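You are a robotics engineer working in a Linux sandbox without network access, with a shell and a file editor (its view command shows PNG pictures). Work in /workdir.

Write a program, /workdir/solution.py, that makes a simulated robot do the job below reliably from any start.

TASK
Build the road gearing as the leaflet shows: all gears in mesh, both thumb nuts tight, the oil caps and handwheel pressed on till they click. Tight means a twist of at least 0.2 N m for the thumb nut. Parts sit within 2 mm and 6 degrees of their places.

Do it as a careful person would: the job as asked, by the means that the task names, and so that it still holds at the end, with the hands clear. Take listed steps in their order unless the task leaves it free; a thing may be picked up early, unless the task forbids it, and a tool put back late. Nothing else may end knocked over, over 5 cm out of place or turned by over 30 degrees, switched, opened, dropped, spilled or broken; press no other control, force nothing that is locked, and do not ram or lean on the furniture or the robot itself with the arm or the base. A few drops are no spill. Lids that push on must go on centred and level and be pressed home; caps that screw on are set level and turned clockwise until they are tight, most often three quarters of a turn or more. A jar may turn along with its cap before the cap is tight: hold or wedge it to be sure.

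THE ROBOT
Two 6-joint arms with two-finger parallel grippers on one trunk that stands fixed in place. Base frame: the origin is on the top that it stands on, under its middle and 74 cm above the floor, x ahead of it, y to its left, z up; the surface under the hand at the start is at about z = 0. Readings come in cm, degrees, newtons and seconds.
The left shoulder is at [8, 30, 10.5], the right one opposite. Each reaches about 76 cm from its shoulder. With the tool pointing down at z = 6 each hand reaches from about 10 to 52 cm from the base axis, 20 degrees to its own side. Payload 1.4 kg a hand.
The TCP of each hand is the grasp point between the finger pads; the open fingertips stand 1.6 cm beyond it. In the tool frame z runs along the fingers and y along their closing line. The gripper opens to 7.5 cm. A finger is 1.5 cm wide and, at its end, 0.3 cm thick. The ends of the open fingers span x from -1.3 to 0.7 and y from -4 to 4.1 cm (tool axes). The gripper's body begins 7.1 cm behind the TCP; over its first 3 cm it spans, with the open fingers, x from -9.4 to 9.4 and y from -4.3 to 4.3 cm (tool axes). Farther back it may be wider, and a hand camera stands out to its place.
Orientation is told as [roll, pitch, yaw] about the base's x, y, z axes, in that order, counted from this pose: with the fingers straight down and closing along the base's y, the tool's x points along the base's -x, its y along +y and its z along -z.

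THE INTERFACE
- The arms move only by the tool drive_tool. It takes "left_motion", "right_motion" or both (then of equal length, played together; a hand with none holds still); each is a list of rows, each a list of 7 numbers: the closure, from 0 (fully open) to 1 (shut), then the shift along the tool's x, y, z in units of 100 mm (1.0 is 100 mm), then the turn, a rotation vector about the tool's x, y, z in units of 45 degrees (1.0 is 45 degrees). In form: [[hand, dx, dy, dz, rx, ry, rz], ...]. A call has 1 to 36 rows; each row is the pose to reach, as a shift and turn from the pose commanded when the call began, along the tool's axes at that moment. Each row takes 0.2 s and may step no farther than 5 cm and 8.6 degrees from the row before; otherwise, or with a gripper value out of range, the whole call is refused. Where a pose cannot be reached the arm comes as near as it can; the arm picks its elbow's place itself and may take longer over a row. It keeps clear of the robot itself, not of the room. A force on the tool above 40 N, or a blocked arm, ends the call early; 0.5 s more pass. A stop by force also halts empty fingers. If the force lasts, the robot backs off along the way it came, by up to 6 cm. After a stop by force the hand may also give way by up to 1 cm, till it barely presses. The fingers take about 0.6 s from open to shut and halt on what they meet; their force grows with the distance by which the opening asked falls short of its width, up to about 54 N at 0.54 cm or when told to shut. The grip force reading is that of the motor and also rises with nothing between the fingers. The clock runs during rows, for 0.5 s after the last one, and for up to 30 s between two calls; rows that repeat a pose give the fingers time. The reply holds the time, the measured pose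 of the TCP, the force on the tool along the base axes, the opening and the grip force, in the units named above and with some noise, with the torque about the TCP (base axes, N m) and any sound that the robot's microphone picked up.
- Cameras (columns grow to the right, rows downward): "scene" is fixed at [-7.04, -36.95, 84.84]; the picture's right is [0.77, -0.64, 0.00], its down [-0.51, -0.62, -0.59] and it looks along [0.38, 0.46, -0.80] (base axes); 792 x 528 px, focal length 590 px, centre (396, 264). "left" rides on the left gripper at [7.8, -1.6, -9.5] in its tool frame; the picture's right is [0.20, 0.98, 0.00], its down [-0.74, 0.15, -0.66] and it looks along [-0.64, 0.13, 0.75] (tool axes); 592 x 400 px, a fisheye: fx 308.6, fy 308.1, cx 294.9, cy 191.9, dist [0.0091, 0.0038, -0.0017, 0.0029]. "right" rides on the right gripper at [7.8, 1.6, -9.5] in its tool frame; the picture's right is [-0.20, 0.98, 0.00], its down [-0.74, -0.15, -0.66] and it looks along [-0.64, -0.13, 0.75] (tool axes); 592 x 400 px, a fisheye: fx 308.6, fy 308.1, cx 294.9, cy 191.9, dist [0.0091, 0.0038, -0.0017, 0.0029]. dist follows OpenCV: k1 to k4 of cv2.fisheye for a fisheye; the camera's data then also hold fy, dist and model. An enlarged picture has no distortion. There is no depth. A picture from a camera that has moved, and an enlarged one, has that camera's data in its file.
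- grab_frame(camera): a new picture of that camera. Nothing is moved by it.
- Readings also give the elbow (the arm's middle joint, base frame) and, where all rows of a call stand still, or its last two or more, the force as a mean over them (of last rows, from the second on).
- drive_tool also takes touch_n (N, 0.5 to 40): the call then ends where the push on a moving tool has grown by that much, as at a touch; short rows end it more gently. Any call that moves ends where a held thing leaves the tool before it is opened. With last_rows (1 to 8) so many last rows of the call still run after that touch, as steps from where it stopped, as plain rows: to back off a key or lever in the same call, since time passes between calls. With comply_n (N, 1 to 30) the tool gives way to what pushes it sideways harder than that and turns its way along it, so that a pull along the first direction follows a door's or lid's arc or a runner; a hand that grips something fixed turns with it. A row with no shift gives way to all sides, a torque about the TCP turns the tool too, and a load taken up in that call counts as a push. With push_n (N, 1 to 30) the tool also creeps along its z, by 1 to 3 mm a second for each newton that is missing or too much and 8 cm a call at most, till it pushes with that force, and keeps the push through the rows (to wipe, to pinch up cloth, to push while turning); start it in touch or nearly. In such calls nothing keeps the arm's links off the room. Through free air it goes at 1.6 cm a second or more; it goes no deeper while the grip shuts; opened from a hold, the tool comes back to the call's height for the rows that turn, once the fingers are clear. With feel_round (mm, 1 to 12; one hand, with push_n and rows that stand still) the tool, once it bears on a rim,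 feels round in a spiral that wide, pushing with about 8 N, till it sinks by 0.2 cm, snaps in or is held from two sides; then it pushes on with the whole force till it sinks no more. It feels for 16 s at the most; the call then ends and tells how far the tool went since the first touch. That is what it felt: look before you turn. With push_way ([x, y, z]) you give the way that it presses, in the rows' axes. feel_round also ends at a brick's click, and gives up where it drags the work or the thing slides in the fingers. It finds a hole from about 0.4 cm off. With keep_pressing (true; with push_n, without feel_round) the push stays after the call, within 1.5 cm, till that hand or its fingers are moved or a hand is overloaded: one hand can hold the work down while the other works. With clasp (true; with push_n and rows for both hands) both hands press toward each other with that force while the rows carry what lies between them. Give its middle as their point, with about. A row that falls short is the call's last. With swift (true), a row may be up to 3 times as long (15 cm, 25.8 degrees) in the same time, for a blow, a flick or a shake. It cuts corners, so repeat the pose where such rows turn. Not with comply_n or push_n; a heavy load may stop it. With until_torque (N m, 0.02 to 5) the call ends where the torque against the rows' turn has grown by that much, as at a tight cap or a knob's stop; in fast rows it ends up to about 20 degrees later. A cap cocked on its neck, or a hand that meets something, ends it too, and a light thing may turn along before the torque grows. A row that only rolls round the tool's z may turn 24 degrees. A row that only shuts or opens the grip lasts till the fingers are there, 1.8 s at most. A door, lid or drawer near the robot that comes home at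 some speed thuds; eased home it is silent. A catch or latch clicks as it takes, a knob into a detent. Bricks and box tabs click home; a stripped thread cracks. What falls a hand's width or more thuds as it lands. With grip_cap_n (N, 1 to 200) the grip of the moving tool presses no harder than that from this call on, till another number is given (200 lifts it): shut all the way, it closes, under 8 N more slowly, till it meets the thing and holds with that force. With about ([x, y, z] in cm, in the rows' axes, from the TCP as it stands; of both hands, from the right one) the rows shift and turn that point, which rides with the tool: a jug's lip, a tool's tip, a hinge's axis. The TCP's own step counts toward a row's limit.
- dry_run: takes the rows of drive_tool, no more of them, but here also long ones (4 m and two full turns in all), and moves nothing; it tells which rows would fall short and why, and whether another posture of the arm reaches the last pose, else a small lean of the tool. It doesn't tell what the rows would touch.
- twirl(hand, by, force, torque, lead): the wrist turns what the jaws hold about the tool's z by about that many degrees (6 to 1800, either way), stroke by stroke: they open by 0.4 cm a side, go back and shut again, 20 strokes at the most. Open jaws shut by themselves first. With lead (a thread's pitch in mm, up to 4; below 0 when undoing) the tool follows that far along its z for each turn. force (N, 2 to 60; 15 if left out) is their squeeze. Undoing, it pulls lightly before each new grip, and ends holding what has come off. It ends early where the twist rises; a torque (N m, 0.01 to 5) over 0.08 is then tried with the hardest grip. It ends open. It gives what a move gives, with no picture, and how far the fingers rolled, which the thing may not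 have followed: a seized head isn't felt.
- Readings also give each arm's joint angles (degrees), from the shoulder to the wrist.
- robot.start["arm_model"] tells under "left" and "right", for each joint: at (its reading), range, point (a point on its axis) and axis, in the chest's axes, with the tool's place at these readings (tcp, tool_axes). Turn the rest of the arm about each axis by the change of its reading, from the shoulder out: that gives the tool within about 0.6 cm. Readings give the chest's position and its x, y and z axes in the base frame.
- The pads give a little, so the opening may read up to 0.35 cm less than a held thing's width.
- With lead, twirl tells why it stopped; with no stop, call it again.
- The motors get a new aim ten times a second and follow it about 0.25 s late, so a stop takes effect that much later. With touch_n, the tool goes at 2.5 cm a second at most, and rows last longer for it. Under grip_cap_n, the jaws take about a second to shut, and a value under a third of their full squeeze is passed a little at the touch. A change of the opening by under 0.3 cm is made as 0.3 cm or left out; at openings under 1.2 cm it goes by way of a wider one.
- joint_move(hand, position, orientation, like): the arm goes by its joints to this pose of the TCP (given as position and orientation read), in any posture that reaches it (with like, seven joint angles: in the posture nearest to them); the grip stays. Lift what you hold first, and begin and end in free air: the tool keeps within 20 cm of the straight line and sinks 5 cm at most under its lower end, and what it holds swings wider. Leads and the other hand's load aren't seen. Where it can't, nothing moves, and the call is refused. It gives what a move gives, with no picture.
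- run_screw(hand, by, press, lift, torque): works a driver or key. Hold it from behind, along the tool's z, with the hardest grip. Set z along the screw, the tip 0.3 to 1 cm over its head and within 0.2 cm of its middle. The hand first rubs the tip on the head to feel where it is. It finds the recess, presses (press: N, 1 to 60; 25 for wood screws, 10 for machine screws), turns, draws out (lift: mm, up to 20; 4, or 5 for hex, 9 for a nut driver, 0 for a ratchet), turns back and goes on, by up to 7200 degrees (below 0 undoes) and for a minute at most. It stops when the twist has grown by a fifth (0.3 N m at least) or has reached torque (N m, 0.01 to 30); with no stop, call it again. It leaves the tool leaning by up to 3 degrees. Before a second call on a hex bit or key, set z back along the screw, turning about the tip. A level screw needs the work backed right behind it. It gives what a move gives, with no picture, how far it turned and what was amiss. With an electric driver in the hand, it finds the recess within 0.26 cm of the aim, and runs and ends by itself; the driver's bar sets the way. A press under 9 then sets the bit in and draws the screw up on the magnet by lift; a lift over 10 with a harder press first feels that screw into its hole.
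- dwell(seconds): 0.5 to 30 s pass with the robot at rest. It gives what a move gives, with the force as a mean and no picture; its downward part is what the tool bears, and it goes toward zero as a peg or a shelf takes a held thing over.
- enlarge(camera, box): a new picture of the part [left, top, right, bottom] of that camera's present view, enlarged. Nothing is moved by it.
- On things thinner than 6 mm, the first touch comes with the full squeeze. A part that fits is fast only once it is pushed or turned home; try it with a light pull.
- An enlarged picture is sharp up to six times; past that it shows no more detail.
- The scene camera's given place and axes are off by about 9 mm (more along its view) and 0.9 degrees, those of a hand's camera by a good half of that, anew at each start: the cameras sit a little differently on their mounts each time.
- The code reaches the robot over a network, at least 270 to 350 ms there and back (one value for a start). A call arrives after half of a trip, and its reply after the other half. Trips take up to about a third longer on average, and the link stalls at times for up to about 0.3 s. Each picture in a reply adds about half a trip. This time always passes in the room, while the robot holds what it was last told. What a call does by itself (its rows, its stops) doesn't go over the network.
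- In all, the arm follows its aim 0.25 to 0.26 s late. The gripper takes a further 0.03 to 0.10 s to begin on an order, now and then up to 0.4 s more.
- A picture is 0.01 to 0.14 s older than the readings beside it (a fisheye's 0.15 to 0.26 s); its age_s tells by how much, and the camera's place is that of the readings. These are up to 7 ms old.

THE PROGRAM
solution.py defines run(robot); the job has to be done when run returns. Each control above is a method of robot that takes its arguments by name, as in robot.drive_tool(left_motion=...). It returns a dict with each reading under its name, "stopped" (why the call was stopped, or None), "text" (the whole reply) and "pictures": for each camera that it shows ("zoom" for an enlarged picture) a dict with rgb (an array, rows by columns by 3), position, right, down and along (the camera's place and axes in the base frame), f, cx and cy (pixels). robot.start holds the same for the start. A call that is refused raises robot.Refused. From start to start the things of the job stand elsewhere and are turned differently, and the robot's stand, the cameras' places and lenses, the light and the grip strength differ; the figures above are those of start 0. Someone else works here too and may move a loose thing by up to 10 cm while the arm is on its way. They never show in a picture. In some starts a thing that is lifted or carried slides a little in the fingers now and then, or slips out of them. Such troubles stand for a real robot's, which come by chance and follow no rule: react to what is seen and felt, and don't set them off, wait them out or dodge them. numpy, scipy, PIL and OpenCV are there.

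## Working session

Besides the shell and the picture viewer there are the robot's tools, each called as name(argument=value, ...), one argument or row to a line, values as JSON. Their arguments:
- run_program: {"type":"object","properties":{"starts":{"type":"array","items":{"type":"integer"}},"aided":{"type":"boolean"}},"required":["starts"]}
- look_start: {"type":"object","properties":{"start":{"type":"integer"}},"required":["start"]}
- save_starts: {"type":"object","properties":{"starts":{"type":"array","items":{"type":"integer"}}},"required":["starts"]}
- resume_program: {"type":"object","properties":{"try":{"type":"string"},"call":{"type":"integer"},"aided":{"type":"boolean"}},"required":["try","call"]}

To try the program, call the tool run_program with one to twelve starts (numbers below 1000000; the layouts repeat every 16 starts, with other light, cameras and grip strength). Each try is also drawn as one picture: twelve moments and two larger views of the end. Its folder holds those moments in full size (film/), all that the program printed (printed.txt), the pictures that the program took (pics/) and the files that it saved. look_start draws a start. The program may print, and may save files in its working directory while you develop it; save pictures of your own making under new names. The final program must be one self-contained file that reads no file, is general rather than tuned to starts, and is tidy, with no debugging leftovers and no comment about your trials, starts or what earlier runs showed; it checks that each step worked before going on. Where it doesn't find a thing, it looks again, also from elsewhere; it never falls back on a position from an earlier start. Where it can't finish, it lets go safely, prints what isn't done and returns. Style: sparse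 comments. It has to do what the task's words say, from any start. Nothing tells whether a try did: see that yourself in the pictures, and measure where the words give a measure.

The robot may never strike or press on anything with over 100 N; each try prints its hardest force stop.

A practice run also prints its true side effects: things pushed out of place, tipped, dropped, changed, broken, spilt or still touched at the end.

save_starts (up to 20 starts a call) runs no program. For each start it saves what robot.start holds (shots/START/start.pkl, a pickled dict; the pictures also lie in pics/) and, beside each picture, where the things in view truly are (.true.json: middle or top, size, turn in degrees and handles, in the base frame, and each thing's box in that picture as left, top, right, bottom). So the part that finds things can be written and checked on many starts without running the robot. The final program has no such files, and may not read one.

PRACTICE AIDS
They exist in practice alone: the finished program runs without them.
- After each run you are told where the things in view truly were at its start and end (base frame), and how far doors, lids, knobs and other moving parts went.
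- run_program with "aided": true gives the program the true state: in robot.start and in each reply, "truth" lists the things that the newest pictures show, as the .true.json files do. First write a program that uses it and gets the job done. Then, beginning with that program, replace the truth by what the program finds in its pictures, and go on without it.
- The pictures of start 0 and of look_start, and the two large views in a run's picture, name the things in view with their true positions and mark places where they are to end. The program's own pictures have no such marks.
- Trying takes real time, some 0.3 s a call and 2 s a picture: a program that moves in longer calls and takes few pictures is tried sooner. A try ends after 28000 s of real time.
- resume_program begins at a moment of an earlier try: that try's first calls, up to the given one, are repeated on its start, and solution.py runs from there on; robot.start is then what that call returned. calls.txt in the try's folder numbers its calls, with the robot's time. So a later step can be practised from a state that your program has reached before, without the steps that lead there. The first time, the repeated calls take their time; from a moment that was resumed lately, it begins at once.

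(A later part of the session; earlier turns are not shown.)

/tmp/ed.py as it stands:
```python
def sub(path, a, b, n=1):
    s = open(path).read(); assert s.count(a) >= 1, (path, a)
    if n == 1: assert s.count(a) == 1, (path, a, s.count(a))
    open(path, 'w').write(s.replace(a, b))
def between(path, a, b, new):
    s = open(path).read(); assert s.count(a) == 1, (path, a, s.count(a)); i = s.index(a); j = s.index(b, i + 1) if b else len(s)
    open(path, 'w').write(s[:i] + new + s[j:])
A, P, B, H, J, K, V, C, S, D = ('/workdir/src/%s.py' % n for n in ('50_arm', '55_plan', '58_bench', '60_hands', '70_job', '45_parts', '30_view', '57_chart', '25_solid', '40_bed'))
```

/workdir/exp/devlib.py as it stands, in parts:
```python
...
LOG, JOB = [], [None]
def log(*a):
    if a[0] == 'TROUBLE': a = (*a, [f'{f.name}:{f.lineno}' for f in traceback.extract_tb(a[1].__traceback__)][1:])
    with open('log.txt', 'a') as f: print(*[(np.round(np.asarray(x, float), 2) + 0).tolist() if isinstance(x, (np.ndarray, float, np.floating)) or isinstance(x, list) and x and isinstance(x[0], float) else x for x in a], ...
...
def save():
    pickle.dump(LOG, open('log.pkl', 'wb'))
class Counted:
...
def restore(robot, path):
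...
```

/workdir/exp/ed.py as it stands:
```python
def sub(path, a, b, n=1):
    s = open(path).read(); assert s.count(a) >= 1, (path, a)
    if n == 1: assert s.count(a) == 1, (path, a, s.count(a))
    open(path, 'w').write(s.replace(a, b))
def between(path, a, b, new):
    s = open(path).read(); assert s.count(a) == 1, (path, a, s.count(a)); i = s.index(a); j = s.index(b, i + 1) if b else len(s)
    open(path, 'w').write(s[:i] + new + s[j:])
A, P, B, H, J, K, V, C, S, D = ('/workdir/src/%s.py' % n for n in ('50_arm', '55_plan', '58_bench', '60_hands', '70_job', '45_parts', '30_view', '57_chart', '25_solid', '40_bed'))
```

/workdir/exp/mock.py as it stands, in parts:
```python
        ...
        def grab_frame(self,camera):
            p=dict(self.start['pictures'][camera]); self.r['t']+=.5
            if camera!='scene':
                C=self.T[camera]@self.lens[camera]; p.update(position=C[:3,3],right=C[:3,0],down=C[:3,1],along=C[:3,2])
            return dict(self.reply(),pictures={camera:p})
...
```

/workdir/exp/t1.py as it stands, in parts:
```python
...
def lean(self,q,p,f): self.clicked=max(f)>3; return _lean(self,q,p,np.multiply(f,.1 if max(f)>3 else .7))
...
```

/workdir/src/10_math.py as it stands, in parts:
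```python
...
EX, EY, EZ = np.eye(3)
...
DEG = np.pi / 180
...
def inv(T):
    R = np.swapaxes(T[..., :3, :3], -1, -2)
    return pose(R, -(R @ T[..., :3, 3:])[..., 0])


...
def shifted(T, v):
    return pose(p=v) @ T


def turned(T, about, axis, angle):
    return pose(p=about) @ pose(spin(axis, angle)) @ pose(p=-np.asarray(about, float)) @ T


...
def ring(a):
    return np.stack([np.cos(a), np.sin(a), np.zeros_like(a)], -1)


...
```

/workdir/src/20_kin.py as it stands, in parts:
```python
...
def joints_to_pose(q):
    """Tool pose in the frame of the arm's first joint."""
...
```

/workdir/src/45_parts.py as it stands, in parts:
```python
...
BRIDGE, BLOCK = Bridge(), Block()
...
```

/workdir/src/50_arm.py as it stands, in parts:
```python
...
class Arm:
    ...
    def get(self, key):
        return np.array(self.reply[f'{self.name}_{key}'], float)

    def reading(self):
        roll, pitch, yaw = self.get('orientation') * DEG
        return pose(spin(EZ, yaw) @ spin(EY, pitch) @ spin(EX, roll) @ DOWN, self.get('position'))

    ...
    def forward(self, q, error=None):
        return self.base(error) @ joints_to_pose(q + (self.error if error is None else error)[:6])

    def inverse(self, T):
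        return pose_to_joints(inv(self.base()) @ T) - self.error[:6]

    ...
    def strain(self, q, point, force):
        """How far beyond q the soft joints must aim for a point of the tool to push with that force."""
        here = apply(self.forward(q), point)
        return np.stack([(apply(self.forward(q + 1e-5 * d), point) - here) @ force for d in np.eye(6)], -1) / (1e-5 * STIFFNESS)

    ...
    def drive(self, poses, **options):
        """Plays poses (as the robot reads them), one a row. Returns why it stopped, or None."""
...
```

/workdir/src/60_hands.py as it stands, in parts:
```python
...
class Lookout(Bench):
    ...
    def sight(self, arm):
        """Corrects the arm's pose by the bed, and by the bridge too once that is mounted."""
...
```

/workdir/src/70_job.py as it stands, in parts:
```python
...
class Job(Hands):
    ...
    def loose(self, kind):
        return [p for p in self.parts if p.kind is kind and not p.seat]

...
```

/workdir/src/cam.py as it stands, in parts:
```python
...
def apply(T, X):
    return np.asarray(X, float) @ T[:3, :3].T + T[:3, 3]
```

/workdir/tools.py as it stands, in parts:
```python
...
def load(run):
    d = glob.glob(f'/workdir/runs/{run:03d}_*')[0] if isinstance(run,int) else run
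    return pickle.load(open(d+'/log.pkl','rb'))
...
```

```bash
cd /workdir && cat src/40_bed.py src/25_solid.py; grep -n "^def \|^class \|    def " src/30_view.py src/10_math.py | cut -c1-170; cat exp/devlib.py exp/full.py exp/rs.py mk lt
```

```text
# ---------------------------------------------------------------- the bed

PLATE = np.array([4.585, 14.95, 2.6])
BUSH_Y = 0.495 + 5.1 * np.array([1.5, 0.5, -0.5, -1.5])
BUSH_TOP = PLATE[2] + 0.99
STUD_Y, STUD_TOP = (12.46, -12.66), 9.54
BOLTS = grid([-3.587, 3.587], [-13.95, 13.95], [PLATE[2] + 0.39])


def redness(c):
    return (c[..., 0] - c[..., 1]) / (c.sum(-1) + 30)


def bed_contour(view, fine=True):
    def contour(T):
        X, N = [], []
        for normal, n in ((EX, 70), (-EX, 70), (EY, 26), (-EY, 26)):
            along = np.abs(normal[[1, 0, 2]])
            X.append((normal + EZ + np.linspace(-0.96, 0.96, n)[:, None] * along) * PLATE)
            N.append(np.tile(normal, (n, 1)))
        rim = sum(map(len, X))
        if fine:
            for centres, r, n in ((grid([0], BUSH_Y, [BUSH_TOP]), 1.185, 28), (BOLTS, 0.528, 18)):
                X += [c + r * ring(around(n)) for c in centres]
                N += [ring(around(n))] * len(centres)
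        X, N = np.concatenate(X), np.concatenate(N)
        c = Contour(X, np.cross(EZ, N))
        M = inv(view.T) @ T
        uv, n = image_normals(view, M, c)
        side = ((view.pixels(apply(M, X - 0.45 * EZ)) - uv) * n).sum(1)
        plate = np.arange(len(X)) < rim
        mix = np.where(plate[:, None], np.where((side[:, None] > 0) & fine, EX, EX - 1.3 * EY), EY)
        keep = ~plate | (side < 0.2) | (side > 1.5) | (not fine)
        plate = plate[keep]

        def check(v, found, normal, seen):
            inner, outer = v.sample(found - 2.5 * normal), v.sample(found + 2.5 * normal)
            return np.where(plate[seen], (redness(inner) > 0.15) & (redness(v.sample(found - 6 * normal)) > 0.15)
                            & (outer[:, 0] > 1.05 * outer[:, 2]), redness(outer) > 0.1)
        return Contour(X[keep], c.D[keep], mix[keep], check)
    return contour


def sight_bed(view, cov, reaches, T=np.eye(4), rough=8):
    """The view's true pose by the bed plate, which seems to be near T; cov is of a twist in the camera's frame."""
    start, coarse = view.T, [r for r in reaches if r > rough]
    T = refine(view, T, start, cov, bed_contour(view, False), coarse).T
    fit = refine(view, T, start, cov, bed_contour(view), reaches[len(coarse):], prior=np.eye(4), noise=0.7)
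    fit.T = inv(fit.T) @ start
    return fit


# ---------------------------------------------------------------- solids

def slab(middle, half, corner=0.0):
    """An upright box with rounded corners, as a row of a Solid."""
    return pose(p=middle), np.array([*half, corner], float)


def drum(radius, low, high, x=0.0, y=0.0):
    return slab([x, y, (low + high) / 2], [radius, radius, (high - low) / 2], radius)


class Solid:
    """A union of slabs."""

    def __init__(self, slabs):
        self.slabs = list(slabs)
        self.T = np.array([s[0] for s in self.slabs]).reshape(-1, 4, 4)
        self.size = np.array([s[1] for s in self.slabs]).reshape(-1, 4)

    def __add__(self, other):
        return Solid(self.slabs + other.slabs)

    def at(self, T):
        return Solid(zip(T @ self.T, self.size))

    def widened(self, by):
        return Solid(zip(self.T, np.maximum(self.size + by * np.array([1, 1, 0, 1]), 0)))

    def corners(self):
        for T, (x, y, z, r) in zip(self.T, self.size):
            n = ring(around(12) + 0.26)
            rim = np.sign(n) * [x - r, y - r, 0] + 1.03 * r * n
            yield apply(T, np.concatenate([rim - z * EZ, rim + z * EZ]))

    def distance(self, X, far=6.0):
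        """Signed distance of the points X, up to far."""
        P = np.asarray(X, np.float32).reshape(-1, 3).T.copy()
        out = np.full(P.shape[1], far, np.float32)
        reach = (np.abs(self.T[:, :3, :3]) @ self.size[:, :3, None])[..., 0] + far
        low, high = self.T[:, :3, 3] - reach, self.T[:, :3, 3] + reach
        for k in np.flatnonzero((low < P.max(1, initial=-1e6)).all(1) & (high > P.min(1, initial=1e6)).all(1)):
            near = np.flatnonzero((P[2] < high[k, 2]) & (P[1] > low[k, 1]) & (P[1] < high[k, 1])
                                  & (P[0] > low[k, 0]) & (P[0] < high[k, 0]))
            T, (x, y, z, r) = self.T[k].astype(np.float32), self.size[k].astype(np.float32)
            a, b, c = np.abs(T[:3, :3].T @ (P[:, near] - T[:3, 3:]))
            out[near] = np.minimum(out[near], corner_distance(corner_distance(a - x + r, b - y + r) - r, c - z))
        return out.reshape(np.shape(X)[:-1])


def corner_distance(a, b):
    return np.sqrt(np.maximum(a, 0) ** 2 + np.maximum(b, 0) ** 2) + np.minimum(np.maximum(a, b), 0)


# ---------------------------------------------------------------- the hand, in the tool frame

FULL_GAP, TIP, FRONT = 7.5, 1.6, 0.63


def finger_back(z):
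    return np.interp(z, [-5.4, -4.8, -3.7, -2, 0, TIP], [-9.6, -7.5, -5.6, -3.7, -1.9, -0.55])


def finger_thickness(z):
    return np.interp(z, [-4.8, -3.5, -1.18, 1.5], [2.25, 1.75, 0.772, 0.29])


def in_fingers(X, gap, margin):
    x, y, z = X[..., 0], np.abs(X[..., 1]) - gap / 2, X[..., 2]
    return ((z < TIP + margin) & (x < FRONT + margin) & (x > finger_back(z) - margin)
            & ((y > -margin) | (z < -6.3)) & (y < finger_thickness(z) + margin))


def hand_hulls(gap):
    """Convex pieces that cover what the hand's camera sees of the hand."""
    for side in (-1, 1):
        for levels in ((TIP, -1.2), (-1.2, -3.7), (-3.7, -5.4, -6.6)):
            yield np.array([[x, side * (gap / 2 + t), z] for z in levels
                            for x in (FRONT, finger_back(z)) for t in (0, finger_thickness(z))])
    yield grid([-9.6, 1.0], np.linspace(-6.5, 6.5, 5), [-6.3, -9.0])


def hand_balls(gap):
    """Rows of x, y, z and radius that fill the fingers, the gripper's body and the camera."""
    balls = []
    for z in (1.45, 1.0, 0.5, 0.0, -0.6, -1.3, -2.1, -3.0, -4.0, -5.0, -6.0):
        r = finger_thickness(z) / 2
        a, b = finger_back(z + 0.7 * r) + r, FRONT - r
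        xs = np.linspace(a, b, int((b - a) / max(0.45, 1.4 * r)) + 2)
        balls.append(grid(xs, [-gap / 2 - r, gap / 2 + r], [z], [r]))
    balls.append(grid(np.linspace(-8.4, -0.6, 5), np.linspace(-3.2, 3.2, 4), [-7.9], [1.4]))
    balls.append(grid([-4.4], [0], [-11.5, -14, -17], [3.6]))
    balls.append(grid([1, 3, 5], [0], [-11.5], [1.6]))
    balls.append(grid([8.3], [-1.3, 1.3], [-10.2], [2.0]))
    return np.concatenate(balls)


src/30_view.py:3:class View:
src/30_view.py:6:    def __init__(self, pic, arm=None):
src/30_view.py:17:    def pixels(self, P):
src/30_view.py:26:    def project(self, X):
src/30_view.py:29:    def rays(self, uv):
src/30_view.py:40:    def on_plane(self, uv, z):
src/30_view.py:44:    def scale(self, X):
src/30_view.py:49:    def sample(self, uv, img=None):
src/30_view.py:56:    def inside(self, uv, margin=2):
src/30_view.py:59:    def shows(self, uv, margin=2):
src/30_view.py:62:    def paint(self, mask, X, grow=0, value=1):
src/30_view.py:72:    def cover(self, solid, grow=0):
src/30_view.py:79:    def tensor(self, sigma):
src/30_view.py:95:class Contour:
src/30_view.py:103:def image_normals(view, M, c):
src/30_view.py:109:def trace(view, uv, n, reach, mix=None):
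src/30_view.py:127:class Fit:
src/30_view.py:135:def refine(view, T, frame, cov, contour, reaches, prior=None, noise=1.0):
src/30_view.py:166:def edge_scores(view, poses, c, sigma):
src/30_view.py:177:def scatter(n):
src/30_view.py:183:def search(view, T, frame, c, span, count=500, roll=0.0, keep=4):
src/10_math.py:24:class Trouble(Exception):
src/10_math.py:30:def norm(v):
src/10_math.py:34:def unit(v):
src/10_math.py:39:def rot(v):
src/10_math.py:46:def spin(axis, angle):
src/10_math.py:50:def rotvec(R):
src/10_math.py:54:def pose(R=np.eye(3), p=(0, 0, 0)):
src/10_math.py:61:def inv(T):
src/10_math.py:66:def apply(T, X):
src/10_math.py:73:def twist(d):
src/10_math.py:78:def untwist(T):
src/10_math.py:82:def shifted(T, v):
src/10_math.py:86:def turned(T, about, axis, angle):
src/10_math.py:90:def aligning(a, b):
src/10_math.py:98:def angle_between(a, b):
src/10_math.py:102:def wrap(a, period=2 * np.pi):
src/10_math.py:106:def heading(v):
src/10_math.py:110:def ring(a):
src/10_math.py:114:def around(n):
src/10_math.py:118:def grid(*axes):
src/10_math.py:122:def tool_pose(p, yaw, pitch=0.0):
import pickle, time, os, traceback, signal, threading
BORN, LAST, LIMIT = time.time(), [time.time()], [4500]
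class Overdue(BaseException): pass
def watchdog(*a):
    if time.time() - LAST[0] > 400 or time.time() - BORN > LIMIT[0]:
        log('WATCHDOG', ''.join(traceback.format_stack(a[1])[-8:])); save(); os._exit(3)
def guard():
    try: signal.signal(signal.SIGALRM, watchdog); signal.setitimer(signal.ITIMER_REAL, 10, 10)
    except ValueError:
        import sys; me = threading.get_ident()
        def loop():
            while True: time.sleep(10); watchdog(0, sys._current_frames()[me])
        threading.Thread(target=loop, daemon=True).start()
LOG, JOB = [], [None]
def log(*a):
    if a[0] == 'TROUBLE': a = (*a, [f'{f.name}:{f.lineno}' for f in traceback.extract_tb(a[1].__traceback__)][1:])
    with open('log.txt', 'a') as f: print(*[(np.round(np.asarray(x, float), 2) + 0).tolist() if isinstance(x, (np.ndarray, float, np.floating)) or isinstance(x, list) and x and isinstance(x[0], float) else x for x in a], file=f)
def note(tag, v, kind=None, fit=None):
    if tag in ('identify',): return
    job = JOB[0]; arm = v.arm; d = dict(tag=tag, f=v.f, c=v.c, k=v.k, T=v.T, read=v.read, q=getattr(v, 'q', None), kind=kind and kind.name, fit=fit and fit.T, score=fit and fit.score, call=job and job.robot.n)
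    same = next((e for e in LOG[-8:] if e.get('id') == id(v) and e['sum'] == float(v.img[::9, ::9].sum())), None)
    d.update(id=id(v), sum=float(v.img[::9, ::9].sum()), rgb=same['rgb'] if same else cv2.imencode('.jpg', v.img.astype(np.uint8), [1, 95, cv2.IMWRITE_JPEG_SAMPLING_FACTOR, cv2.IMWRITE_JPEG_SAMPLING_FACTOR_444])[1])
    if arm: d.update(h=arm.name, gap=arm.gap, tool=arm.T, mount=arm.mount(), lens=arm.lens, hold=arm.hold, load=arm.load and arm.load.kind.name)
    if job: d.update(parts=[(p.kind.name, p.T, bool(p.seat)) for p in job.parts])
    LOG.append(d)
    if tag != 'guess': log('   #%d' % (len(LOG) - 1), tag)
def save():
    pickle.dump(LOG, open('log.pkl', 'wb'))
class Counted:
    def __init__(self, robot, n=0): guard(); self.r, self.n, self.start, self.Refused, self.t, self.last = robot, n, robot.start, robot.Refused, 0, None
    def __getattr__(self, name):
        f = getattr(self.r, name)
        def call(**k):
            self.n += 1; LAST[0] = time.time(); out = f(**k); LAST[0] = time.time(); self.t = out.get('t', self.t); self.last = out
            if out.get('heard'): log('   HEARD', out['heard'], 'call', self.n)
            return out
        return call
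KINDS_BY_NAME = {k.name: k for k in KIT}
class Pk(pickle.Pickler):
    def persistent_id(self, o):
        if isinstance(o, Counted): return 'robot'
        if isinstance(o, (Turned, Bridge)): return 'kind:' + o.name
        if isinstance(o, type) and globals().get(o.__name__) is o: return 'cls:' + o.__name__
        if isinstance(o, np.ndarray) and o.ndim == 3 and o.size > 500000: return 'cells' if o.dtype == float else 'img:%d:%d' % o.shape[:2]
def checkpoint(job, name):
    job.charted = None
    for a in job.arms: a.reply = {k: v for k, v in a.reply.items() if k != 'pictures'}
    job.calls = job.robot.n
    Pk(open(f'state_{name}.pkl', 'wb')).dump(job); log('CHECKPOINT', name, 'call', job.robot.n, 't', job.robot.t, 'real', round(time.time() - BORN))
def restore(robot, path):
    class Up(pickle.Unpickler):
        def persistent_load(self, p):
            if p == 'cells': m = np.arange(-256, 257) * .25; return np.stack([*np.meshgrid(m, m), np.zeros((513, 513))], -1)
            if p[:4] == 'img:': return np.zeros((*map(int, p.split(':')[1:]), 3), np.float32)
            return robot if p == 'robot' else KINDS_BY_NAME[p[5:]] if p[:5] == 'kind:' else globals()[p[4:]]
    job = Up(open(path, 'rb')).load()
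    for a in job.arms: a.__dict__.setdefault('caution', CAUTION)
    [job.__dict__.setdefault(k, v) for k, v in dict(refuted=[], homes={}, combed={}, charted=None, berth=Solid([]), oddities=[], lost=None).items()]; job.__dict__.setdefault('block', np.eye(4))
    return job
def inventory(job): log('PARTS', [(p.kind.name, p.centre.round(1).tolist(), 'lies' if lies(p.kind, p.T) else '') for p in job.parts if not p.seat], 'missing', [k.name for k in job.missing()])
_complete = Job.complete
def complete(self, seat):
    k = self.seats.index(seat); checkpoint(self, k)
    if k == 0: inventory(self)
    _complete(self, seat)
Job.complete = complete
def run(robot):
    robot = Counted(robot)
    try:
        if robot.start.get('t', 0) > 5:
            job = restore(robot, open('/workdir/resume.txt').read().strip()); robot.n = job.calls
            robot.start = dict(pickle.load(open(os.path.dirname(open('/workdir/resume.txt').read().strip()) + '/start.pkl', 'rb')))
            pickle.dump(robot.start, open('start.pkl', 'wb'))
        else:
            job = Job(robot); pickle.dump({k: v for k, v in robot.start.items()}, open('start.pkl', 'wb'))
        JOB[0] = job
        job.build(); checkpoint(job, 'end')
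        log('END', 'ALL DONE' if all(s.done for s in job.seats) else 'NOT DONE', 't', robot.t, 'calls', robot.n)
    except Exception: log(traceback.format_exc())
    save(); signal.setitimer(signal.ITIMER_REAL, 0)
# offline restore of a checkpoint
from dev import *
import dev
class R0:
    Refused=RuntimeError
def state(run,k):
    g=vars(dev)
    class Up(pickle.Unpickler):
        def persistent_load(self, p):
            if p == 'cells': m = np.arange(-256, 257) * .25; return np.stack([*np.meshgrid(m, m), np.zeros((513, 513))], -1)
            if p[:4] == 'img:': return np.zeros((*map(int, p.split(':')[1:]), 3), np.float32)
            return R0 if p == 'robot' else KINDS_BY_NAME[p[5:]] if p[:5] == 'kind:' else g[p[4:]]
    job=Up(open(f'/workdir/runs/{run}/state_{k}.pkl','rb')).load()
    for a in job.arms: a.__dict__.setdefault('caution', CAUTION)
    [job.__dict__.setdefault(k, v) for k, v in dict(refuted=[], homes={}, combed={}, charted=None, berth=Solid([]), oddities=[], lost=None).items()]
    return job
def setup(job,d):
    """put the job in the state of log entry d, give the view"""
    v=view_of(d); job.parts=[Part(KINDS_BY_NAME[n],T,seat=s or None) for n,T,s in d['parts']]
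    if 'h' in d:
        arm=v.arm=job.arms[d['h']=='right']
        for a in job.arms: a.load=None
        arm.reply=dict(arm.reply); arm.reply[arm.name+'_finger_gap']=d['gap']; arm.hold=d['hold']
        if d['load']: 
            c=[p for p in job.parts if p.kind.name==d['load'] and not p.seat]; arm.load=c[0] if c else None
    return v
#!/bin/bash
cd /workdir; cat src/[0-9]*.py exp/devlib.py "$@" > solution.py; python3 -m py_compile solution.py
#!/bin/bash
# ./lt RUN FROM_CHECKPOINT NLINES [width] : condensed log without tracebacks
cd /workdir; awk -v k="CHECKPOINT $2 " 'index($0,k)==1{p=1} p' runs/$1/log.txt | awk '/^FAILED/{exit} 1' | grep -vE "^ +(bed|sight|guess|found|bridge|aslant)|(sight|hunt|explore)$" | sed -E "s/ +\['[a-z_]+:[0-9]+'.*//; s/stopped in row/row/; s/; the commanded pose.* \[/ [/" | cut -c1-${4:-130} | head -$3
```

```bash
cd /workdir && ./lt 029_start224 11 48 150; echo ------; ./lt 029_start227 11 40 150
```

```text
CHECKPOINT 11 call 444 t 839.0 real 602
   #185 look
  look [0.64] [-0.13, 0.2, -0.36]
MOUNT bearing bridge 0.0 left cost 0.12 from [10.78, -0.03, 1.66] to [0.0, 0.0, 7.8] slant [0.69, 0.0] t 842.6
   #186 look
  look [0.58] [0.15, -0.17, -0.35]
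  descent [-0.03, -0.03, 0.07] F [-0.1, 0.5, 0.4]
  gap 2.4 of 2.4 force 54.1 [-0.4, -0.2, 0.2]
   #188 hold
  hold 0.45 foot [-0.01, -0.01, -0.09] turn [-0.05, 0.31, 0.31]
  at [[-0.11, -0.03, -0.09], [-0.09, -0.03, -0.02]]
  at [[0.0, -0.01, -0.05], [0.0, -0.01, 0.0]]
  stopped: row 11 (left hand): the force on the tool changed by as much as was asked [0.7, -2.8, 1.9]
  lower [0.06, -0.13, 0.46] F [0.7, -2.8, 1.9] M [0.04, 0.03, 0.02]
  stopped: row 6 (left hand): the force on the tool changed by as much as was asked [-0.3, -1.0, -0.1]
  lower [0.04, -0.12, 0.45] F [-0.3, -1.0, -0.1] M [0.28, 0.06, 0.04]
  stopped: row 8 (left hand): the force on the tool changed by as much as was asked [-0.6, 1.2, -1.6]
  lower [0.09, -0.09, 0.45] F [-0.6, 1.2, -1.6] M [0.22, 0.03, 0.0]
  lower [0.08, -0.12, 0.42] F [0.6, -1.5, 7.4] M [0.07, 0.01, 0.0]
  lower [0.1, -0.1, 0.4] F [0.1, -2.6, 9.1] M [0.16, 0.06, 0.02]
   #192 placed
  placed [-0.02, -0.03, 0.5] tilt 0.73 0.49
   #194 placed
  placed [0.03, -0.13, 0.7] tilt 0.48 0.42
TROUBLE the bearing bridge is not in its place
   #195 look
  look [0.5] [0.15, 0.16, 0.02]
MOUNT bearing bridge 0.0 left cost 1.56 from [0.43, -0.36, 6.97] to [0.0, 0.0, 7.8] slant [7.98, 6.0] t 921.9
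   #196 look
  look [0.26] [-0.44, -0.57, 0.14]
TROUBLE the bearing bridge is not where it was
sweep [-23.5, -1.75, 0.0] ['bearing bridge']
sweep [-15.0, 34.25, 0.0] ['bearing bridge']
sweep [32.5, 24.5, 0.0] ['bearing bridge']
sweep [0.75, -50.25, 0.0] ['bearing bridge']
sweep [21.25, 4.5, 0.0] ['bearing bridge']
sweep [27.0, -5.75, 0.0] ['bearing bridge']
sweep [5.75, -60.5, 0.0] ['bearing bridge']
sweep [-23.5, 27.25, 0.0] ['bearing bridge']
sweep [26.75, 18.0, 0.0] ['bearing bridge']
sweep [21.0, -24.75, 0.0] ['bearing bridge']
sweep [-25.5, -42.75, 0.0] ['bearing bridge']
sweep [27.0, -5.75, 0.0] ['bearing bridge']
sweep [26.75, 17.75, 0.0] ['bearing bridge']
sweep [-23.5, 27.75, 0.0] ['bearing bridge']
TROUBLE the bearing bridge is not to be found
sweep [-23.5, -1.75, 0.0] ['bearing bridge']
sweep [2.0, 17.75, 0.0] ['bearing bridge']
------
CHECKPOINT 11 call 388 t 694.6 real 507
   #197 look
  look [0.63] [0.23, 0.1, -0.09]
MOUNT bearing bridge 0.0 left cost 0.22 from [11.1, -0.05, 1.77] to [0.0, 0.0, 7.8] slant [4.79, 0.0] t 699.5
   #198 look
  look [0.54] [-0.2, 0.04, -0.21]
  descent [-0.12, -0.01, 0.09] F [0.7, -0.5, 0.6]
  gap 2.41 of 2.4 force 54.1 [0.9, -1.1, 0.8]
   #200 hold
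  hold 0.47 foot [0.07, -0.04, 0.15] turn [0.14, 0.13, 0.54]
  at [[0.05, -0.04, 0.11], [0.04, -0.04, 0.19]]
  stopped: row 13 (left hand): the force on the tool changed by as much as was asked [0.4, 0.1, 0.1]
  lower [-0.08, 0.19, 0.22] F [0.4, 0.1, 0.1] M [-0.12, -0.02, -0.01]
   #203 placed
  placed [0.08, -0.06, 0.22] tilt 2.16 0.52
   #205 placed
  placed [0.08, 0.0, 0.45] tilt 0.24 0.38
TROUBLE the bearing bridge is not in its place
   #206 look
  look [0.52] [-0.1, 0.12, -0.29]
MOUNT bearing bridge 0.0 left cost 0.69 from [0.16, -0.18, 6.96] to [0.0, 0.0, 7.8] slant [1.64, 0.0] t 759.5
   #207 look
  look [0.31] [-0.08, -0.51, 0.29]
TROUBLE the bearing bridge is not where it was
sweep [-11.25, 29.5, 0.0] ['bearing bridge']
sweep [-20.25, -31.25, 0.0] ['bearing bridge']
sweep [-23.5, 33.25, 0.0] ['bearing bridge']
sweep [-20.75, -47.75, 0.0] ['bearing bridge']
sweep [-13.25, 43.25, 0.0] ['bearing bridge']
sweep [33.25, 19.75, 0.0] ['bearing bridge']
sweep [26.75, 1.0, 0.0] ['bearing bridge']
sweep [-25.75, -43.25, 0.0] ['bearing bridge']
sweep [-11.5, 24.5, 0.0] ['bearing bridge']
sweep [25.75, -30.5, 0.0] ['bearing bridge']
sweep [-20.5, -31.25, 0.0] ['bearing bridge']
sweep [33.75, -59.75, 0.0] ['bearing bridge']
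sweep [-19.0, -46.75, 0.0] ['bearing bridge']
sweep [26.75, 1.0, 0.0] ['bearing bridge']
TROUBLE the bearing bridge is not to be found
sweep [-11.25, 29.5, 0.0] ['bearing bridge']
```

```bash
cd /workdir && for r in runs/02[2-9]_* ; do awk -v r=$r '/^CHECKPOINT 11 /{p=1} /^CHECKPOINT 12 /{p=0} p && /^  lower|^  placed|^  at /{ if ($1=="lower") {gsub(/[\[\],]/,""); s=s sprintf(" (%s %s %s)", $2,$3,$4)} else if ($1=="placed") {gsub(/[\[\],]/,""); s=s " P" $4} else if (last!="at") s=s " |"; last=$1} END{if (s) print substr(r,6), substr(s,1,260)}' $r/log.txt; done
```

```text
022_start0  | (0.02 -0.12 0.95) (-0.02 -0.07 0.74) (-0.03 -0.06 0.69) (0.04 0.03 0.64) (0.05 -0.02 0.63) (0.04 0.02 0.62) (0.14 -0.01 -0.26) P-0.06
022_start10  | (-0.02 -0.04 0.43) (-0.06 -0.03 0.42) P-0.12
022_start7  | (0.01 -0.06 0.54) (-0.03 -0.07 0.54) (-0.09 -0.08 0.52) (-0.1 -0.19 -0.14) P-0.15
023_start10  | (-0.03 -0.02 -0.05) P-0.12
023_start3  | (0.08 -0.07 0.28) P-0.13
023_start7  | (0.04 -0.12 1.0) (-0.06 -0.08 0.25) P-0.2
025_start1  | (0.03 0.14 1.91) (0.03 0.09 1.86) (0.1 -0.1 0.6) (0.06 -0.09 -0.16) P-0.18
025_start11  (-0.01 0.05 -0.15) | (-0.06 -0.03 -0.12) P-0.1
025_start15  (-0.04 -0.13 -0.13) (-0.03 -0.02 -0.14) | (-0.06 -0.08 0.52) (-0.17 -0.07 0.25) P0.18
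028_start210  | (-0.04 -0.08 1.39) (-0.11 -0.08 1.0) (-0.15 -0.07 0.97) (-0.22 -0.03 -0.2) P-0.42 P-0.19
028_start212  | (0.0 -0.01 2.04) (-0.05 -0.03 2.01) (0.1 -0.1 1.14) (0.12 -0.1 1.02) (0.09 -0.1 0.93) (0.03 -0.15 0.93) (0.0 -0.13 0.86) (0.02 -0.13 0.81) (0.01 -0.13 0.79) | (0.2 -0.1 -0.08) P-0.08
028_start213  | (-0.02 0.03 0.01) P-0.13
028_start216  | (0.08 -0.1 0.88) (0.01 -0.15 0.87) (-0.01 -0.12 0.83) (-0.04 -0.02 0.67) (-0.07 -0.06 -0.29) P-0.21
028_start217  | (-0.03 -0.05 0.54) (0.01 -0.03 0.48) (-0.02 0.02 0.56) (-0.17 -0.1 -0.17) P-0.17
028_start220  (-0.03 -0.04 -0.04) | (0.02 0.05 1.92) (-0.04 0.01 1.91) (-0.03 0.0 1.91) (0.11 -0.01 1.91) (-0.03 -0.03 1.91) (-0.03 -0.04 1.91) (0.13 -0.13 1.49) (0.05 -0.19 0.7) (0.1 -0.13 0.38) P-0.11
028_start222  | (0.03 -0.13 0.27) P-0.19
029_start224  | (0.06 -0.13 0.46) (0.04 -0.12 0.45) (0.09 -0.09 0.45) (0.08 -0.12 0.42) (0.1 -0.1 0.4) P0.5 P0.7
029_start226  | (0.02 0.09 2.0) (-0.07 0.01 1.83) (-0.11 0.13 1.83) (0.05 0.17 1.83) (0.03 0.16 1.83) (-0.02 0.09 1.83) (-0.02 -0.07 1.82) (0.0 -0.07 1.8) (-0.03 -0.07 1.81) | (0.05 -0.02 1.85) (-0.01 -0.01 1.85) (-0.17 0.01 1.85) (0.12 -0.02 1.85) (-0.07 -0.03 1.83) (-0.0
029_start227  | (-0.08 0.19 0.22) P0.22 P0.45
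029_start228  | (0.11 -0.21 0.91) (0.15 -0.17 -0.31) P-0.1
029_start230  (-0.06 0.08 -0.13)
029_start231  | (-0.02 -0.03 2.58) (0.02 0.02 2.58) (-0.04 0.0 2.58) (-0.08 -0.08 2.57) (-0.02 0.0 2.62) (-0.07 -0.05 2.58) (0.03 0.09 2.58) (-0.02 0.09 2.57) (-0.08 0.05 2.6) | (0.05 0.03 2.44) (-0.02 0.01 2.45) (0.0 0.03 2.45) (-0.09 0.06 2.45) (-0.1 0.08 2.45) (-0.11 0.awk: fatal: cannot open file `runs/026_start14/log.txt' for reading: No such file or directory
awk: fatal: cannot open file `runs/027_start14/log.txt' for reading: No such file or directory
```

```bash
cd /workdir && ls runs/029_start224 | head -30; sed -n 440,486p runs/029_start224/calls.txt | cut -c1-110; cat exp/d2.py | head -40
```

```text
calls.txt
film
film.png
log.pkl
log.txt
pics
printed.txt
solution.py
start.pkl
state_0.pkl
state_1.pkl
state_10.pkl
state_11.pkl
state_2.pkl
state_3.pkl
state_4.pkl
state_5.pkl
state_6.pkl
state_7.pkl
state_8.pkl
state_9.pkl
state_end.pkl
440 834.0 s drive_tool
441 837.3 s drive_tool
442 839.0 s drive_tool
443 839.4 s grab_frame
444 840.0 s enlarge
445 842.6 s drive_tool
446 843.0 s grab_frame
447 848.8 s drive_tool
448 854.1 s drive_tool
449 854.4 s grab_frame
450 856.0 s drive_tool
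451 857.4 s drive_tool
452 859.8 s drive_tool
453 861.3 s drive_tool
454 863.6 s drive_tool
455 866.5 s drive_tool
456 866.9 s grab_frame
457 867.4 s grab_frame
458 869.7 s drive_tool
459 871.2 s drive_tool
460 872.5 s drive_tool
461 874.4 s drive_tool
462 875.7 s drive_tool
463 877.6 s drive_tool
464 878.0 s grab_frame
465 879.5 s drive_tool
466 881.4 s drive_tool
467 882.8 s drive_tool
468 884.6 s drive_tool
469 885.0 s grab_frame
470 888.3 s drive_tool
471 890.4 s drive_tool
472 893.0 s drive_tool
473 898.8 s drive_tool
474 900.9 s drive_tool
475 903.3 s drive_tool
476 904.6 s drive_tool
477 906.1 s drive_tool
478 908.6 s drive_tool
479 910.1 s drive_tool
480 910.5 s grab_frame
481 911.0 s grab_frame
482 916.9 s drive_tool
483 918.1 s drive_tool
484 918.5 s grab_frame
485 919.1 s grab_frame
486 921.9 s drive_tool
_fetch = Hands.fetch
def fetch(self, plan):
    if RNG[0] is None: RNG[0] = np.random.default_rng(int(abs(self.robot.start['left_position'][0]) * 1000) + SEED)
    DROP['at'] = None; kind = plan.part.kind; DROPS[kind] = DROPS.get(kind, 0)
    if plan.seat and DROPS[kind] < 1 and RNG[0].random() < RATE.get(kind, .45): DROPS[kind] += 1; arm_drop(); LIMIT[0] = 6000
    return _fetch(self, plan)
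Hands.fetch = fetch; DROPS = {}; SEED = 1; RATE = {NUT: .9, BRIDGE: .3, PINION: .3, DOUBLE: .2, FINAL: .3}
```

```bash
cd /workdir && cat > exp/g1.py <<'EOF'
def truth(robot, tag):
    t = robot.grab_frame(camera='scene').get('truth') or []
    if isinstance(t, dict): t = t.get('things', list(t.values()))
    if tag == 'first': log(str(t)[:1500])
    log('TRUTH', tag, [(x.get('name'), x.get('middle') or x.get('top')) for x in t if any(k in str(x.get('name')) for k in ('bridge', 'axle', 'pinion'))])
def run(robot):
    robot = Counted(robot)
    try:
        path = open('/workdir/resume.txt').read().strip()
        job = JOB[0] = restore(robot, path); L = pickle.load(open(os.path.dirname(path) + '/log.pkl', 'rb'))
        d = [e for e in L if e.get('load') == BRIDGE.name and e['tag'] == 'sight'][-1]
        arm = job.arms[d['h'] == 'right']
        for a in job.arms: a.reply = robot.start; a.command = a.reading()
        arm.load = job.loose(BRIDGE)[0]; arm.hold = d['hold']; arm.held_gap = arm.gap; arm.opening = 0; arm.squeeze = 200
        job.sight(arm); seat = job.seats[11]; T = seat.T @ inv(arm.hold)
        def st(tag): log('STATE', tag, ((arm.T - T) @ arm.hold)[:3, 3], arm.get('contact_force'), arm.get('moment')); truth(robot, tag)
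        st('first')
        q, P = arm.q, apply(arm.hold, BRIDGE.middle)
        for f in (5, 10, 15, 20):
            arm.lean(q, P, [f - 3, f, f, f]); st('lean %d' % f)
        for name, axis, amp in (('roll', EY, 3), ('pitch', EX, 1.5), ('yaw', EZ, 1.5)):
            T0 = arm.forward(q)
            a = np.sin(np.linspace(0, 4 * np.pi, 25)) * amp * DEG
            Q = arm.inverse(turned(T0, apply(T0, P), axis, a))
            arm.drive([arm.root @ joints_to_pose(x + arm.strain(x, P, -12 * EZ)) for x in Q]); st(name)
        for r in (.4, .8):
            T0 = arm.forward(q)
            Q = arm.inverse(shifted(T0, r * np.sin(np.linspace(0, np.pi, 30))[:, None] ** .5 * ring(np.linspace(0, 4 * np.pi, 30))))
            arm.drive([arm.root @ joints_to_pose(x + arm.strain(x, P, -12 * EZ)) for x in Q]); st('circle')
    except Exception: log(traceback.format_exc())
    save(); signal.setitimer(signal.ITIMER_REAL, 0)
EOF
./mk exp/g1.py; echo /workdir/runs/029_start224/state_11.pkl > resume.txt
```

```text
(no output)
```

resume_program(
  try="029_start224",
  call=475,
  aided=true,
)

```text
start 224: the program ran to its end; ended at 948 s after 20 calls; force stops 0; side effects: gears bridge is still touched; picture: runs/030_start224/film.png
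truly, at the start (base frame, cm): stub axle middle [34.5, -11.8, 3.7], turned -90.0 degrees; stub axle middle [34.5, -16.0, 3.7], turned -90.0 degrees; stub axle middle [34.5, -20.2, 3.7], turned -90.0 degrees; pinion shaft middle [55.7, -19.8, 4.1], turned 64.0 degrees; short spacer middle [32.8, -2.9, 0.5], turned 36.0 degrees; tall spacer middle [40.0, 39.3, 1.0], turned -167.0 degrees; double gear middle [22.1, 37.8, 1.6], turned 169.0 degrees; double gear middle [33.8, 31.3, 1.6], turned -95.0 degrees; final drive gear middle [44.0, 24.8, 1.1], turned -85.0 degrees; bearing bridge middle [36.5, 9.4, 1.9], turned -90.0 degrees; pillar middle [28.5, -12.5, 4.6], turned -90.0 degrees; pillar middle [28.5, -19.5, 4.6], turned -90.0 degrees; thumb nut middle [45.6, 12.7, 0.7], turned 88.0 degrees; thumb nut middle [42.0, 2.5, 0.7], turned -104.0 degrees; oil cap middle [16.7, -10.7, 0.9], turned -137.0 degrees; oil cap middle [12.7, -21.2, 0.9], turned 28.0 degrees
truly, at the end (base frame, cm): stub axle middle [25.5, 12.6, 5.3], turned -34.0 degrees; pinion shaft middle [25.5, 17.7, 6.2], turned 104.0 degrees; double gear middle [25.5, 7.5, 6.2], turned 31.0 degrees; double gear middle [25.5, 12.6, 5.2], turned 109.0 degrees; final drive gear middle [25.5, 2.3, 6.7], turned 167.0 degrees; bearing bridge middle [25.5, 9.4, 8.5], turned -90.0 degrees; pillar middle [25.5, 22.0, 5.2], turned -30.0 degrees; pillar middle [25.5, -3.2, 5.2], turned 58.0 degrees; thumb nut middle [45.6, 12.7, 0.7], turned 88.0 degrees; thumb nut middle [42.0, 2.5, 0.7], turned -104.0 degrees; oil cap middle [16.7, -10.7, 0.9], turned -137.0 degrees; oil cap middle [12.7, -21.2, 0.9], turned 28.0 degrees; oil cap middle [17.6, -21.3, 0.9], turned 46.0 degrees; handwheel middle [42.7,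 -16.3, 2.9], turned -86.0 degrees; spoke middle [22.6, -60.0, 1.8], turned -90.0 degrees; leaflet middle [59.9, 10.0, 13.3], turned -90.0 degrees
```

```bash
cd /workdir && cut -c1-330 runs/030_start224/log.txt | grep -v "^ "
```

```text
STATE first [0.04, -0.09, 0.53] [-0.6, -2.6, 9.4] [0.14, 0.01, 0.04]
[{'name': 'stub axle', 'centre': [25.5, 2.4, 5.3], 'size': [1.2, 1.2, 6.5], 'yaw': 145.0, 'tilt': 1, 'foot_top_z': [2.0, 8.5]}, {'name': 'stub axle', 'centre': [25.5, 7.5, 5.3], 'size': [1.2, 1.2, 6.5], 'yaw': -30.0, 'tilt': 1, 'foot_top_z': [2.0, 8.5]}, {'name': 'stub axle', 'centre': [25.5, 12.6, 5.3], 'size': [1.2, 1.2, 6.5],
TRUTH first [('stub axle', None), ('stub axle', None), ('stub axle', None), ('pinion shaft', None), ('bearing bridge', None)]
STATE lean 5 [0.02, -0.12, 0.46] [-0.9, -1.3, 11.8] [0.0, 0.04, 0.04]
TRUTH lean 5 [('stub axle', None), ('stub axle', None), ('stub axle', None), ('pinion shaft', None), ('bearing bridge', None)]
STATE lean 10 [-0.08, -0.22, 0.39] [-2.6, 0.8, 15.0] [-0.09, -0.01, 0.02]
TRUTH lean 10 [('stub axle', None), ('stub axle', None), ('stub axle', None), ('pinion shaft', None), ('bearing bridge', None)]
STATE lean 15 [-0.03, -0.14, 0.36] [0.4, -1.1, 21.9] [0.04, -0.01, -0.03]
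TRUTH lean 15 [('stub axle', None), ('stub axle', None), ('stub axle', None), ('pinion shaft', None), ('bearing bridge', None)]
STATE lean 20 [-0.07, -0.11, 0.23] [-0.9, 0.4, 24.9] [-0.14, -0.04, 0.0]
TRUTH lean 20 [('stub axle', None), ('stub axle', None), ('stub axle', None), ('pinion shaft', None), ('bearing bridge', None)]
STATE roll [0.01, -0.14, -0.47] [-1.7, 1.2, 13.9] [0.06, 0.11, 0.08]
TRUTH roll [('stub axle', None), ('stub axle', None), ('stub axle', None), ('pinion shaft', None), ('bearing bridge', None)]
STATE pitch [-0.06, -0.2, -0.5] [-0.5, 2.0, 11.6] [-0.21, -0.11, -0.07]
TRUTH pitch [('stub axle', None), ('stub axle', None), ('stub axle', None), ('pinion shaft', None), ('bearing bridge', None)]
STATE yaw [-0.06, -0.2, -0.49] [-0.1, -0.5, 11.7] [-0.15, -0.1, -0.05]
TRUTH yaw [('stub axle', None), ('stub axle', None), ('stub axle', None), ('pinion shaft', None), ('bearing bridge', None)]
STATE circle [-0.01, -0.14, -0.5] [0.5, -0.8, 12.3] [-0.02, -0.1, 0.04]
TRUTH circle [('stub axle', None), ('stub axle', None), ('stub axle', None), ('pinion shaft', None), ('bearing bridge', None)]
STATE circle [0.03, -0.11, -0.59] [1.2, -2.4, 15.0] [0.19, 0.09, 0.01]
TRUTH circle [('stub axle', None), ('stub axle', None), ('stub axle', None), ('pinion shaft', None), ('bearing bridge', None)]
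```

```bash
cd /workdir && ./py - <<'EOF'
from ed import *
p='/workdir/exp/g1.py'
between(p,"    if tag == 'first'","def run(robot)","""    log('     TRUTH', [(x['name'][:4], x['centre'], x.get('tilt')) for x in t if any(k in str(x.get('name')) for k in ('bridge', 'axle', 'pinion'))])
""")
between(p,"        for f in (5, 10","    except Exception","""        for name, axis, amp, f in (('roll', EY, 3, 4), ('roll', EY, 3, 8), ('pitch', EX, 1.5, 8), ('roll', EY, 3, 12), ('roll', EY, 5, 12)):
            T0 = arm.forward(q)
            a = np.sin(np.linspace(0, 4 * np.pi, 25)) * amp * DEG
            Q = arm.inverse(turned(T0, apply(T0, P), axis, a))
            arm.drive([arm.root @ joints_to_pose(x + arm.strain(x, P, -f * EZ)) for x in Q]); st(f'{name} {f}')
""")
sub(p,"arm.command = a.reading()","",0) if 0 else None
sub(p,"        q, P = arm.q,","        q, P = arm.inverse(shifted(arm.forward(arm.q), .0 * EZ)),")
EOF
./mk exp/g1.py; sed -n 388,416p runs/029_start227/calls.txt | tr '\n' ';'
```

```text
388 695.3 s enlarge;389 699.5 s drive_tool;390 699.7 s grab_frame;391 705.9 s drive_tool;392 707.7 s drive_tool;393 713.0 s drive_tool;394 713.2 s grab_frame;395 714.7 s drive_tool;396 716.5 s drive_tool;397 717.7 s drive_tool;398 719.7 s drive_tool;399 722.0 s drive_tool;400 723.4 s drive_tool;401 725.8 s drive_tool;402 728.7 s drive_tool;403 729.0 s grab_frame;404 729.4 s grab_frame;405 731.0 s drive_tool;406 732.4 s drive_tool;407 733.6 s drive_tool;408 735.4 s drive_tool;409 736.6 s drive_tool;410 738.4 s drive_tool;411 738.7 s grab_frame;412 742.1 s drive_tool;413 743.4 s drive_tool;414 744.7 s drive_tool;415 747.0 s drive_tool;416 748.5 s drive_tool;
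```

resume_program(
  try="029_start224",
  call=475,
  aided=true,
)

```text
start 224: the program ran to its end; ended at 937 s after 12 calls; force stops 0; side effects: gears bridge is still touched; picture: runs/031_start224/film.png
truly, at the start (base frame, cm): stub axle middle [34.5, -11.8, 3.7], turned -90.0 degrees; stub axle middle [34.5, -16.0, 3.7], turned -90.0 degrees; stub axle middle [34.5, -20.2, 3.7], turned -90.0 degrees; pinion shaft middle [55.7, -19.8, 4.1], turned 64.0 degrees; short spacer middle [32.8, -2.9, 0.5], turned 36.0 degrees; tall spacer middle [40.0, 39.3, 1.0], turned -167.0 degrees; double gear middle [22.1, 37.8, 1.6], turned 169.0 degrees; double gear middle [33.8, 31.3, 1.6], turned -95.0 degrees; final drive gear middle [44.0, 24.8, 1.1], turned -85.0 degrees; bearing bridge middle [36.5, 9.4, 1.9], turned -90.0 degrees; pillar middle [28.5, -12.5, 4.6], turned -90.0 degrees; pillar middle [28.5, -19.5, 4.6], turned -90.0 degrees; thumb nut middle [45.6, 12.7, 0.7], turned 88.0 degrees; thumb nut middle [42.0, 2.5, 0.7], turned -104.0 degrees; oil cap middle [16.7, -10.7, 0.9], turned -137.0 degrees; oil cap middle [12.7, -21.2, 0.9], turned 28.0 degrees
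truly, at the end (base frame, cm): stub axle middle [25.5, 12.6, 5.3], turned -34.0 degrees; pinion shaft middle [25.5, 17.7, 6.2], turned 104.0 degrees; double gear middle [25.5, 7.5, 6.2], turned 31.0 degrees; double gear middle [25.5, 12.6, 5.2], turned 109.0 degrees; final drive gear middle [25.5, 2.3, 6.7], turned 167.0 degrees; bearing bridge middle [25.5, 9.4, 8.5], turned -90.0 degrees; pillar middle [25.5, 22.0, 5.2], turned -30.0 degrees; pillar middle [25.5, -3.2, 5.2], turned 58.0 degrees; thumb nut middle [45.6, 12.7, 0.7], turned 88.0 degrees; thumb nut middle [42.0, 2.5, 0.7], turned -104.0 degrees; oil cap middle [16.7, -10.7, 0.9], turned -137.0 degrees; oil cap middle [12.7, -21.2, 0.9], turned 28.0 degrees; oil cap middle [17.6, -21.3, 0.9], turned 46.0 degrees; handwheel middle [42.7, -16.3, 2.9], turned -86.0 degrees; spoke middle [22.6, -60.0, 1.8], turned -90.0 degrees; leaflet middle [59.9, 10.0, 13.3], turned -90.0 degrees
```

```bash
cd /workdir && grep -E "STATE|TRUTH|Error" runs/031_start224/log.txt | cut -c1-200; echo /workdir/runs/029_start227/state_11.pkl > resume.txt
```

```text
STATE first [0.04, -0.1, 0.53] [-0.6, -2.6, 9.4] [0.14, 0.01, 0.04]
     TRUTH [('stub', [25.5, 12.6, 5.3], 0), ('pini', [25.5, 17.7, 6.2], 0), ('bear', [25.5, 9.4, 9.2], 1)]
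STATE roll 4 [0.04, -0.11, -0.23] [-1.6, -1.0, 6.2] [0.23, 0.07, 0.05]
     TRUTH [('stub', [25.5, 12.6, 5.3], 0), ('pini', [25.5, 17.7, 6.2], 0), ('bear', [25.5, 9.4, 8.5], 1)]
STATE roll 8 [0.01, -0.14, -0.27] [-0.6, 0.0, 8.4] [-0.02, 0.05, -0.01]
     TRUTH [('stub', [25.5, 12.6, 5.3], 0), ('pini', [25.5, 17.7, 6.2], 0), ('bear', [25.5, 9.4, 8.5], 1)]
STATE pitch 8 [0.01, -0.14, -0.32] [-1.7, 1.6, 8.8] [-0.25, -0.1, 0.02]
     TRUTH [('stub', [25.5, 12.6, 5.3], 0), ('pini', [25.5, 17.7, 6.2], 0), ('bear', [25.5, 9.4, 8.5], 0)]
STATE roll 12 [0.01, -0.12, -0.39] [-0.8, 2.7, 12.9] [-0.23, 0.06, 0.09]
     TRUTH [('stub', [25.5, 12.6, 5.3], 0), ('pini', [25.5, 17.7, 6.2], 0), ('bear', [25.5, 9.4, 8.5], 0)]
STATE roll 12 [0.01, -0.15, -0.42] [-0.7, 1.3, 11.5] [-0.18, 0.1, 0.0]
     TRUTH [('stub', [25.5, 12.6, 5.3], 0), ('pini', [25.5, 17.7, 6.2], 0), ('bear', [25.5, 9.4, 8.5], 0)]
```

resume_program(
  try="029_start227",
  call=412,
  aided=true,
)

```text
start 227: the program ran to its end; ended at 774 s after 12 calls; force stops 0; side effects: gears bridge is still touched; picture: runs/032_start227/film.png
truly, at the start (base frame, cm): stub axle middle [34.5, -11.8, 3.7], turned -90.0 degrees; stub axle middle [34.5, -16.0, 3.7], turned -90.0 degrees; stub axle middle [34.5, -20.2, 3.7], turned -90.0 degrees; pinion shaft middle [43.9, 9.8, 4.1], turned 146.0 degrees; short spacer middle [8.8, 11.2, 0.5], turned 35.0 degrees; tall spacer middle [24.3, 30.1, 1.0], turned 127.0 degrees; double gear middle [14.5, 39.1, 1.6], turned 175.0 degrees; double gear middle [41.4, 34.1, 1.6], turned -156.0 degrees; final drive gear middle [15.8, 21.0, 1.1], turned -41.0 degrees; bearing bridge middle [36.5, 9.4, 1.9], turned -90.0 degrees; pillar middle [28.5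, -12.5, 4.6], turned -90.0 degrees; pillar middle [28.5, -19.5, 4.6], turned -90.0 degrees; thumb nut middle [49.7, -20.5, 0.7], turned 109.0 degrees; thumb nut middle [12.0, -1.6, 0.7], turned 132.0 degrees; oil cap middle [46.5, -2.4, 0.9], turned 166.0 degrees; oil cap middle [34.7, -28.8, 0.9], turned 101.0 degrees
truly, at the end (base frame, cm): stub axle middle [25.5, 12.5, 5.3], turned 164.0 degrees; pinion shaft middle [25.5, 17.7, 6.2], turned 134.0 degrees; double gear middle [25.5, 7.4, 6.2], turned 118.0 degrees; double gear middle [25.5, 12.5, 5.2], turned 84.0 degrees; final drive gear middle [25.5, 2.3, 6.7], turned -101.0 degrees; bearing bridge middle [25.5, 9.4, 8.5], turned -90.0 degrees; pillar middle [25.5, -3.2, 5.2], turned -15.0 degrees; thumb nut middle [49.7, -20.5, 0.7], turned 109.0 degrees; thumb nut middle [12.0, -1.6, 0.7], turned 132.0 degrees; oil cap middle [46.5, -2.4, 0.9], turned 166.0 degrees; oil cap middle [34.7, -28.8, 0.9], turned 101.0 degrees; oil cap middle [47.4, -15.0, 0.9], turned 115.0 degrees; handwheel middle [40.4, -18.4, 2.9], turned -90.0 degrees; spoke middle [22.6, -60.0, 1.8], turned -90.0 degrees; leaflet middle [59.8, 6.3, 13.3], turned -90.0 degrees; spoke middle [4.6, -60.0, 1.8], turned -90.0 degrees
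```

```bash
cd /workdir && grep -E "STATE|TRUTH|Error" runs/032_start227/log.txt | cut -c1-200 | head -6
```

```text
STATE first [-0.04, 0.19, 0.25] [-0.6, 0.9, -0.4] [-0.15, -0.02, -0.03]
     TRUTH [('stub', [25.5, 2.3, 5.3], 0), ('stub', [25.5, 7.4, 5.3], 0), ('stub', [25.5, 12.5, 5.3], 0), ('pini', [25.5, 17.7, 6.2], 0), ('bear', [25.5, 9.4, 8.9], 2)]
STATE roll 4 [-0.11, 0.21, -0.13] [-0.8, 0.0, -0.1] [0.26, 0.01, 0.07]
     TRUTH [('stub', [25.5, 2.3, 5.3], 0), ('stub', [25.5, 7.4, 5.3], 0), ('stub', [25.5, 12.5, 5.3], 0), ('pini', [25.5, 17.7, 6.2], 0), ('bear', [25.5, 9.4, 8.5], 1)]
STATE roll 8 [-0.1, 0.16, -0.17] [-0.7, -0.6, 4.4] [0.11, 0.01, 0.01]
     TRUTH [('stub', [25.5, 2.3, 5.3], 0), ('stub', [25.5, 7.4, 5.3], 0), ('stub', [25.5, 12.5, 5.3], 0), ('pini', [25.5, 17.7, 6.2], 0), ('bear', [25.5, 9.4, 8.5], 1)]
```

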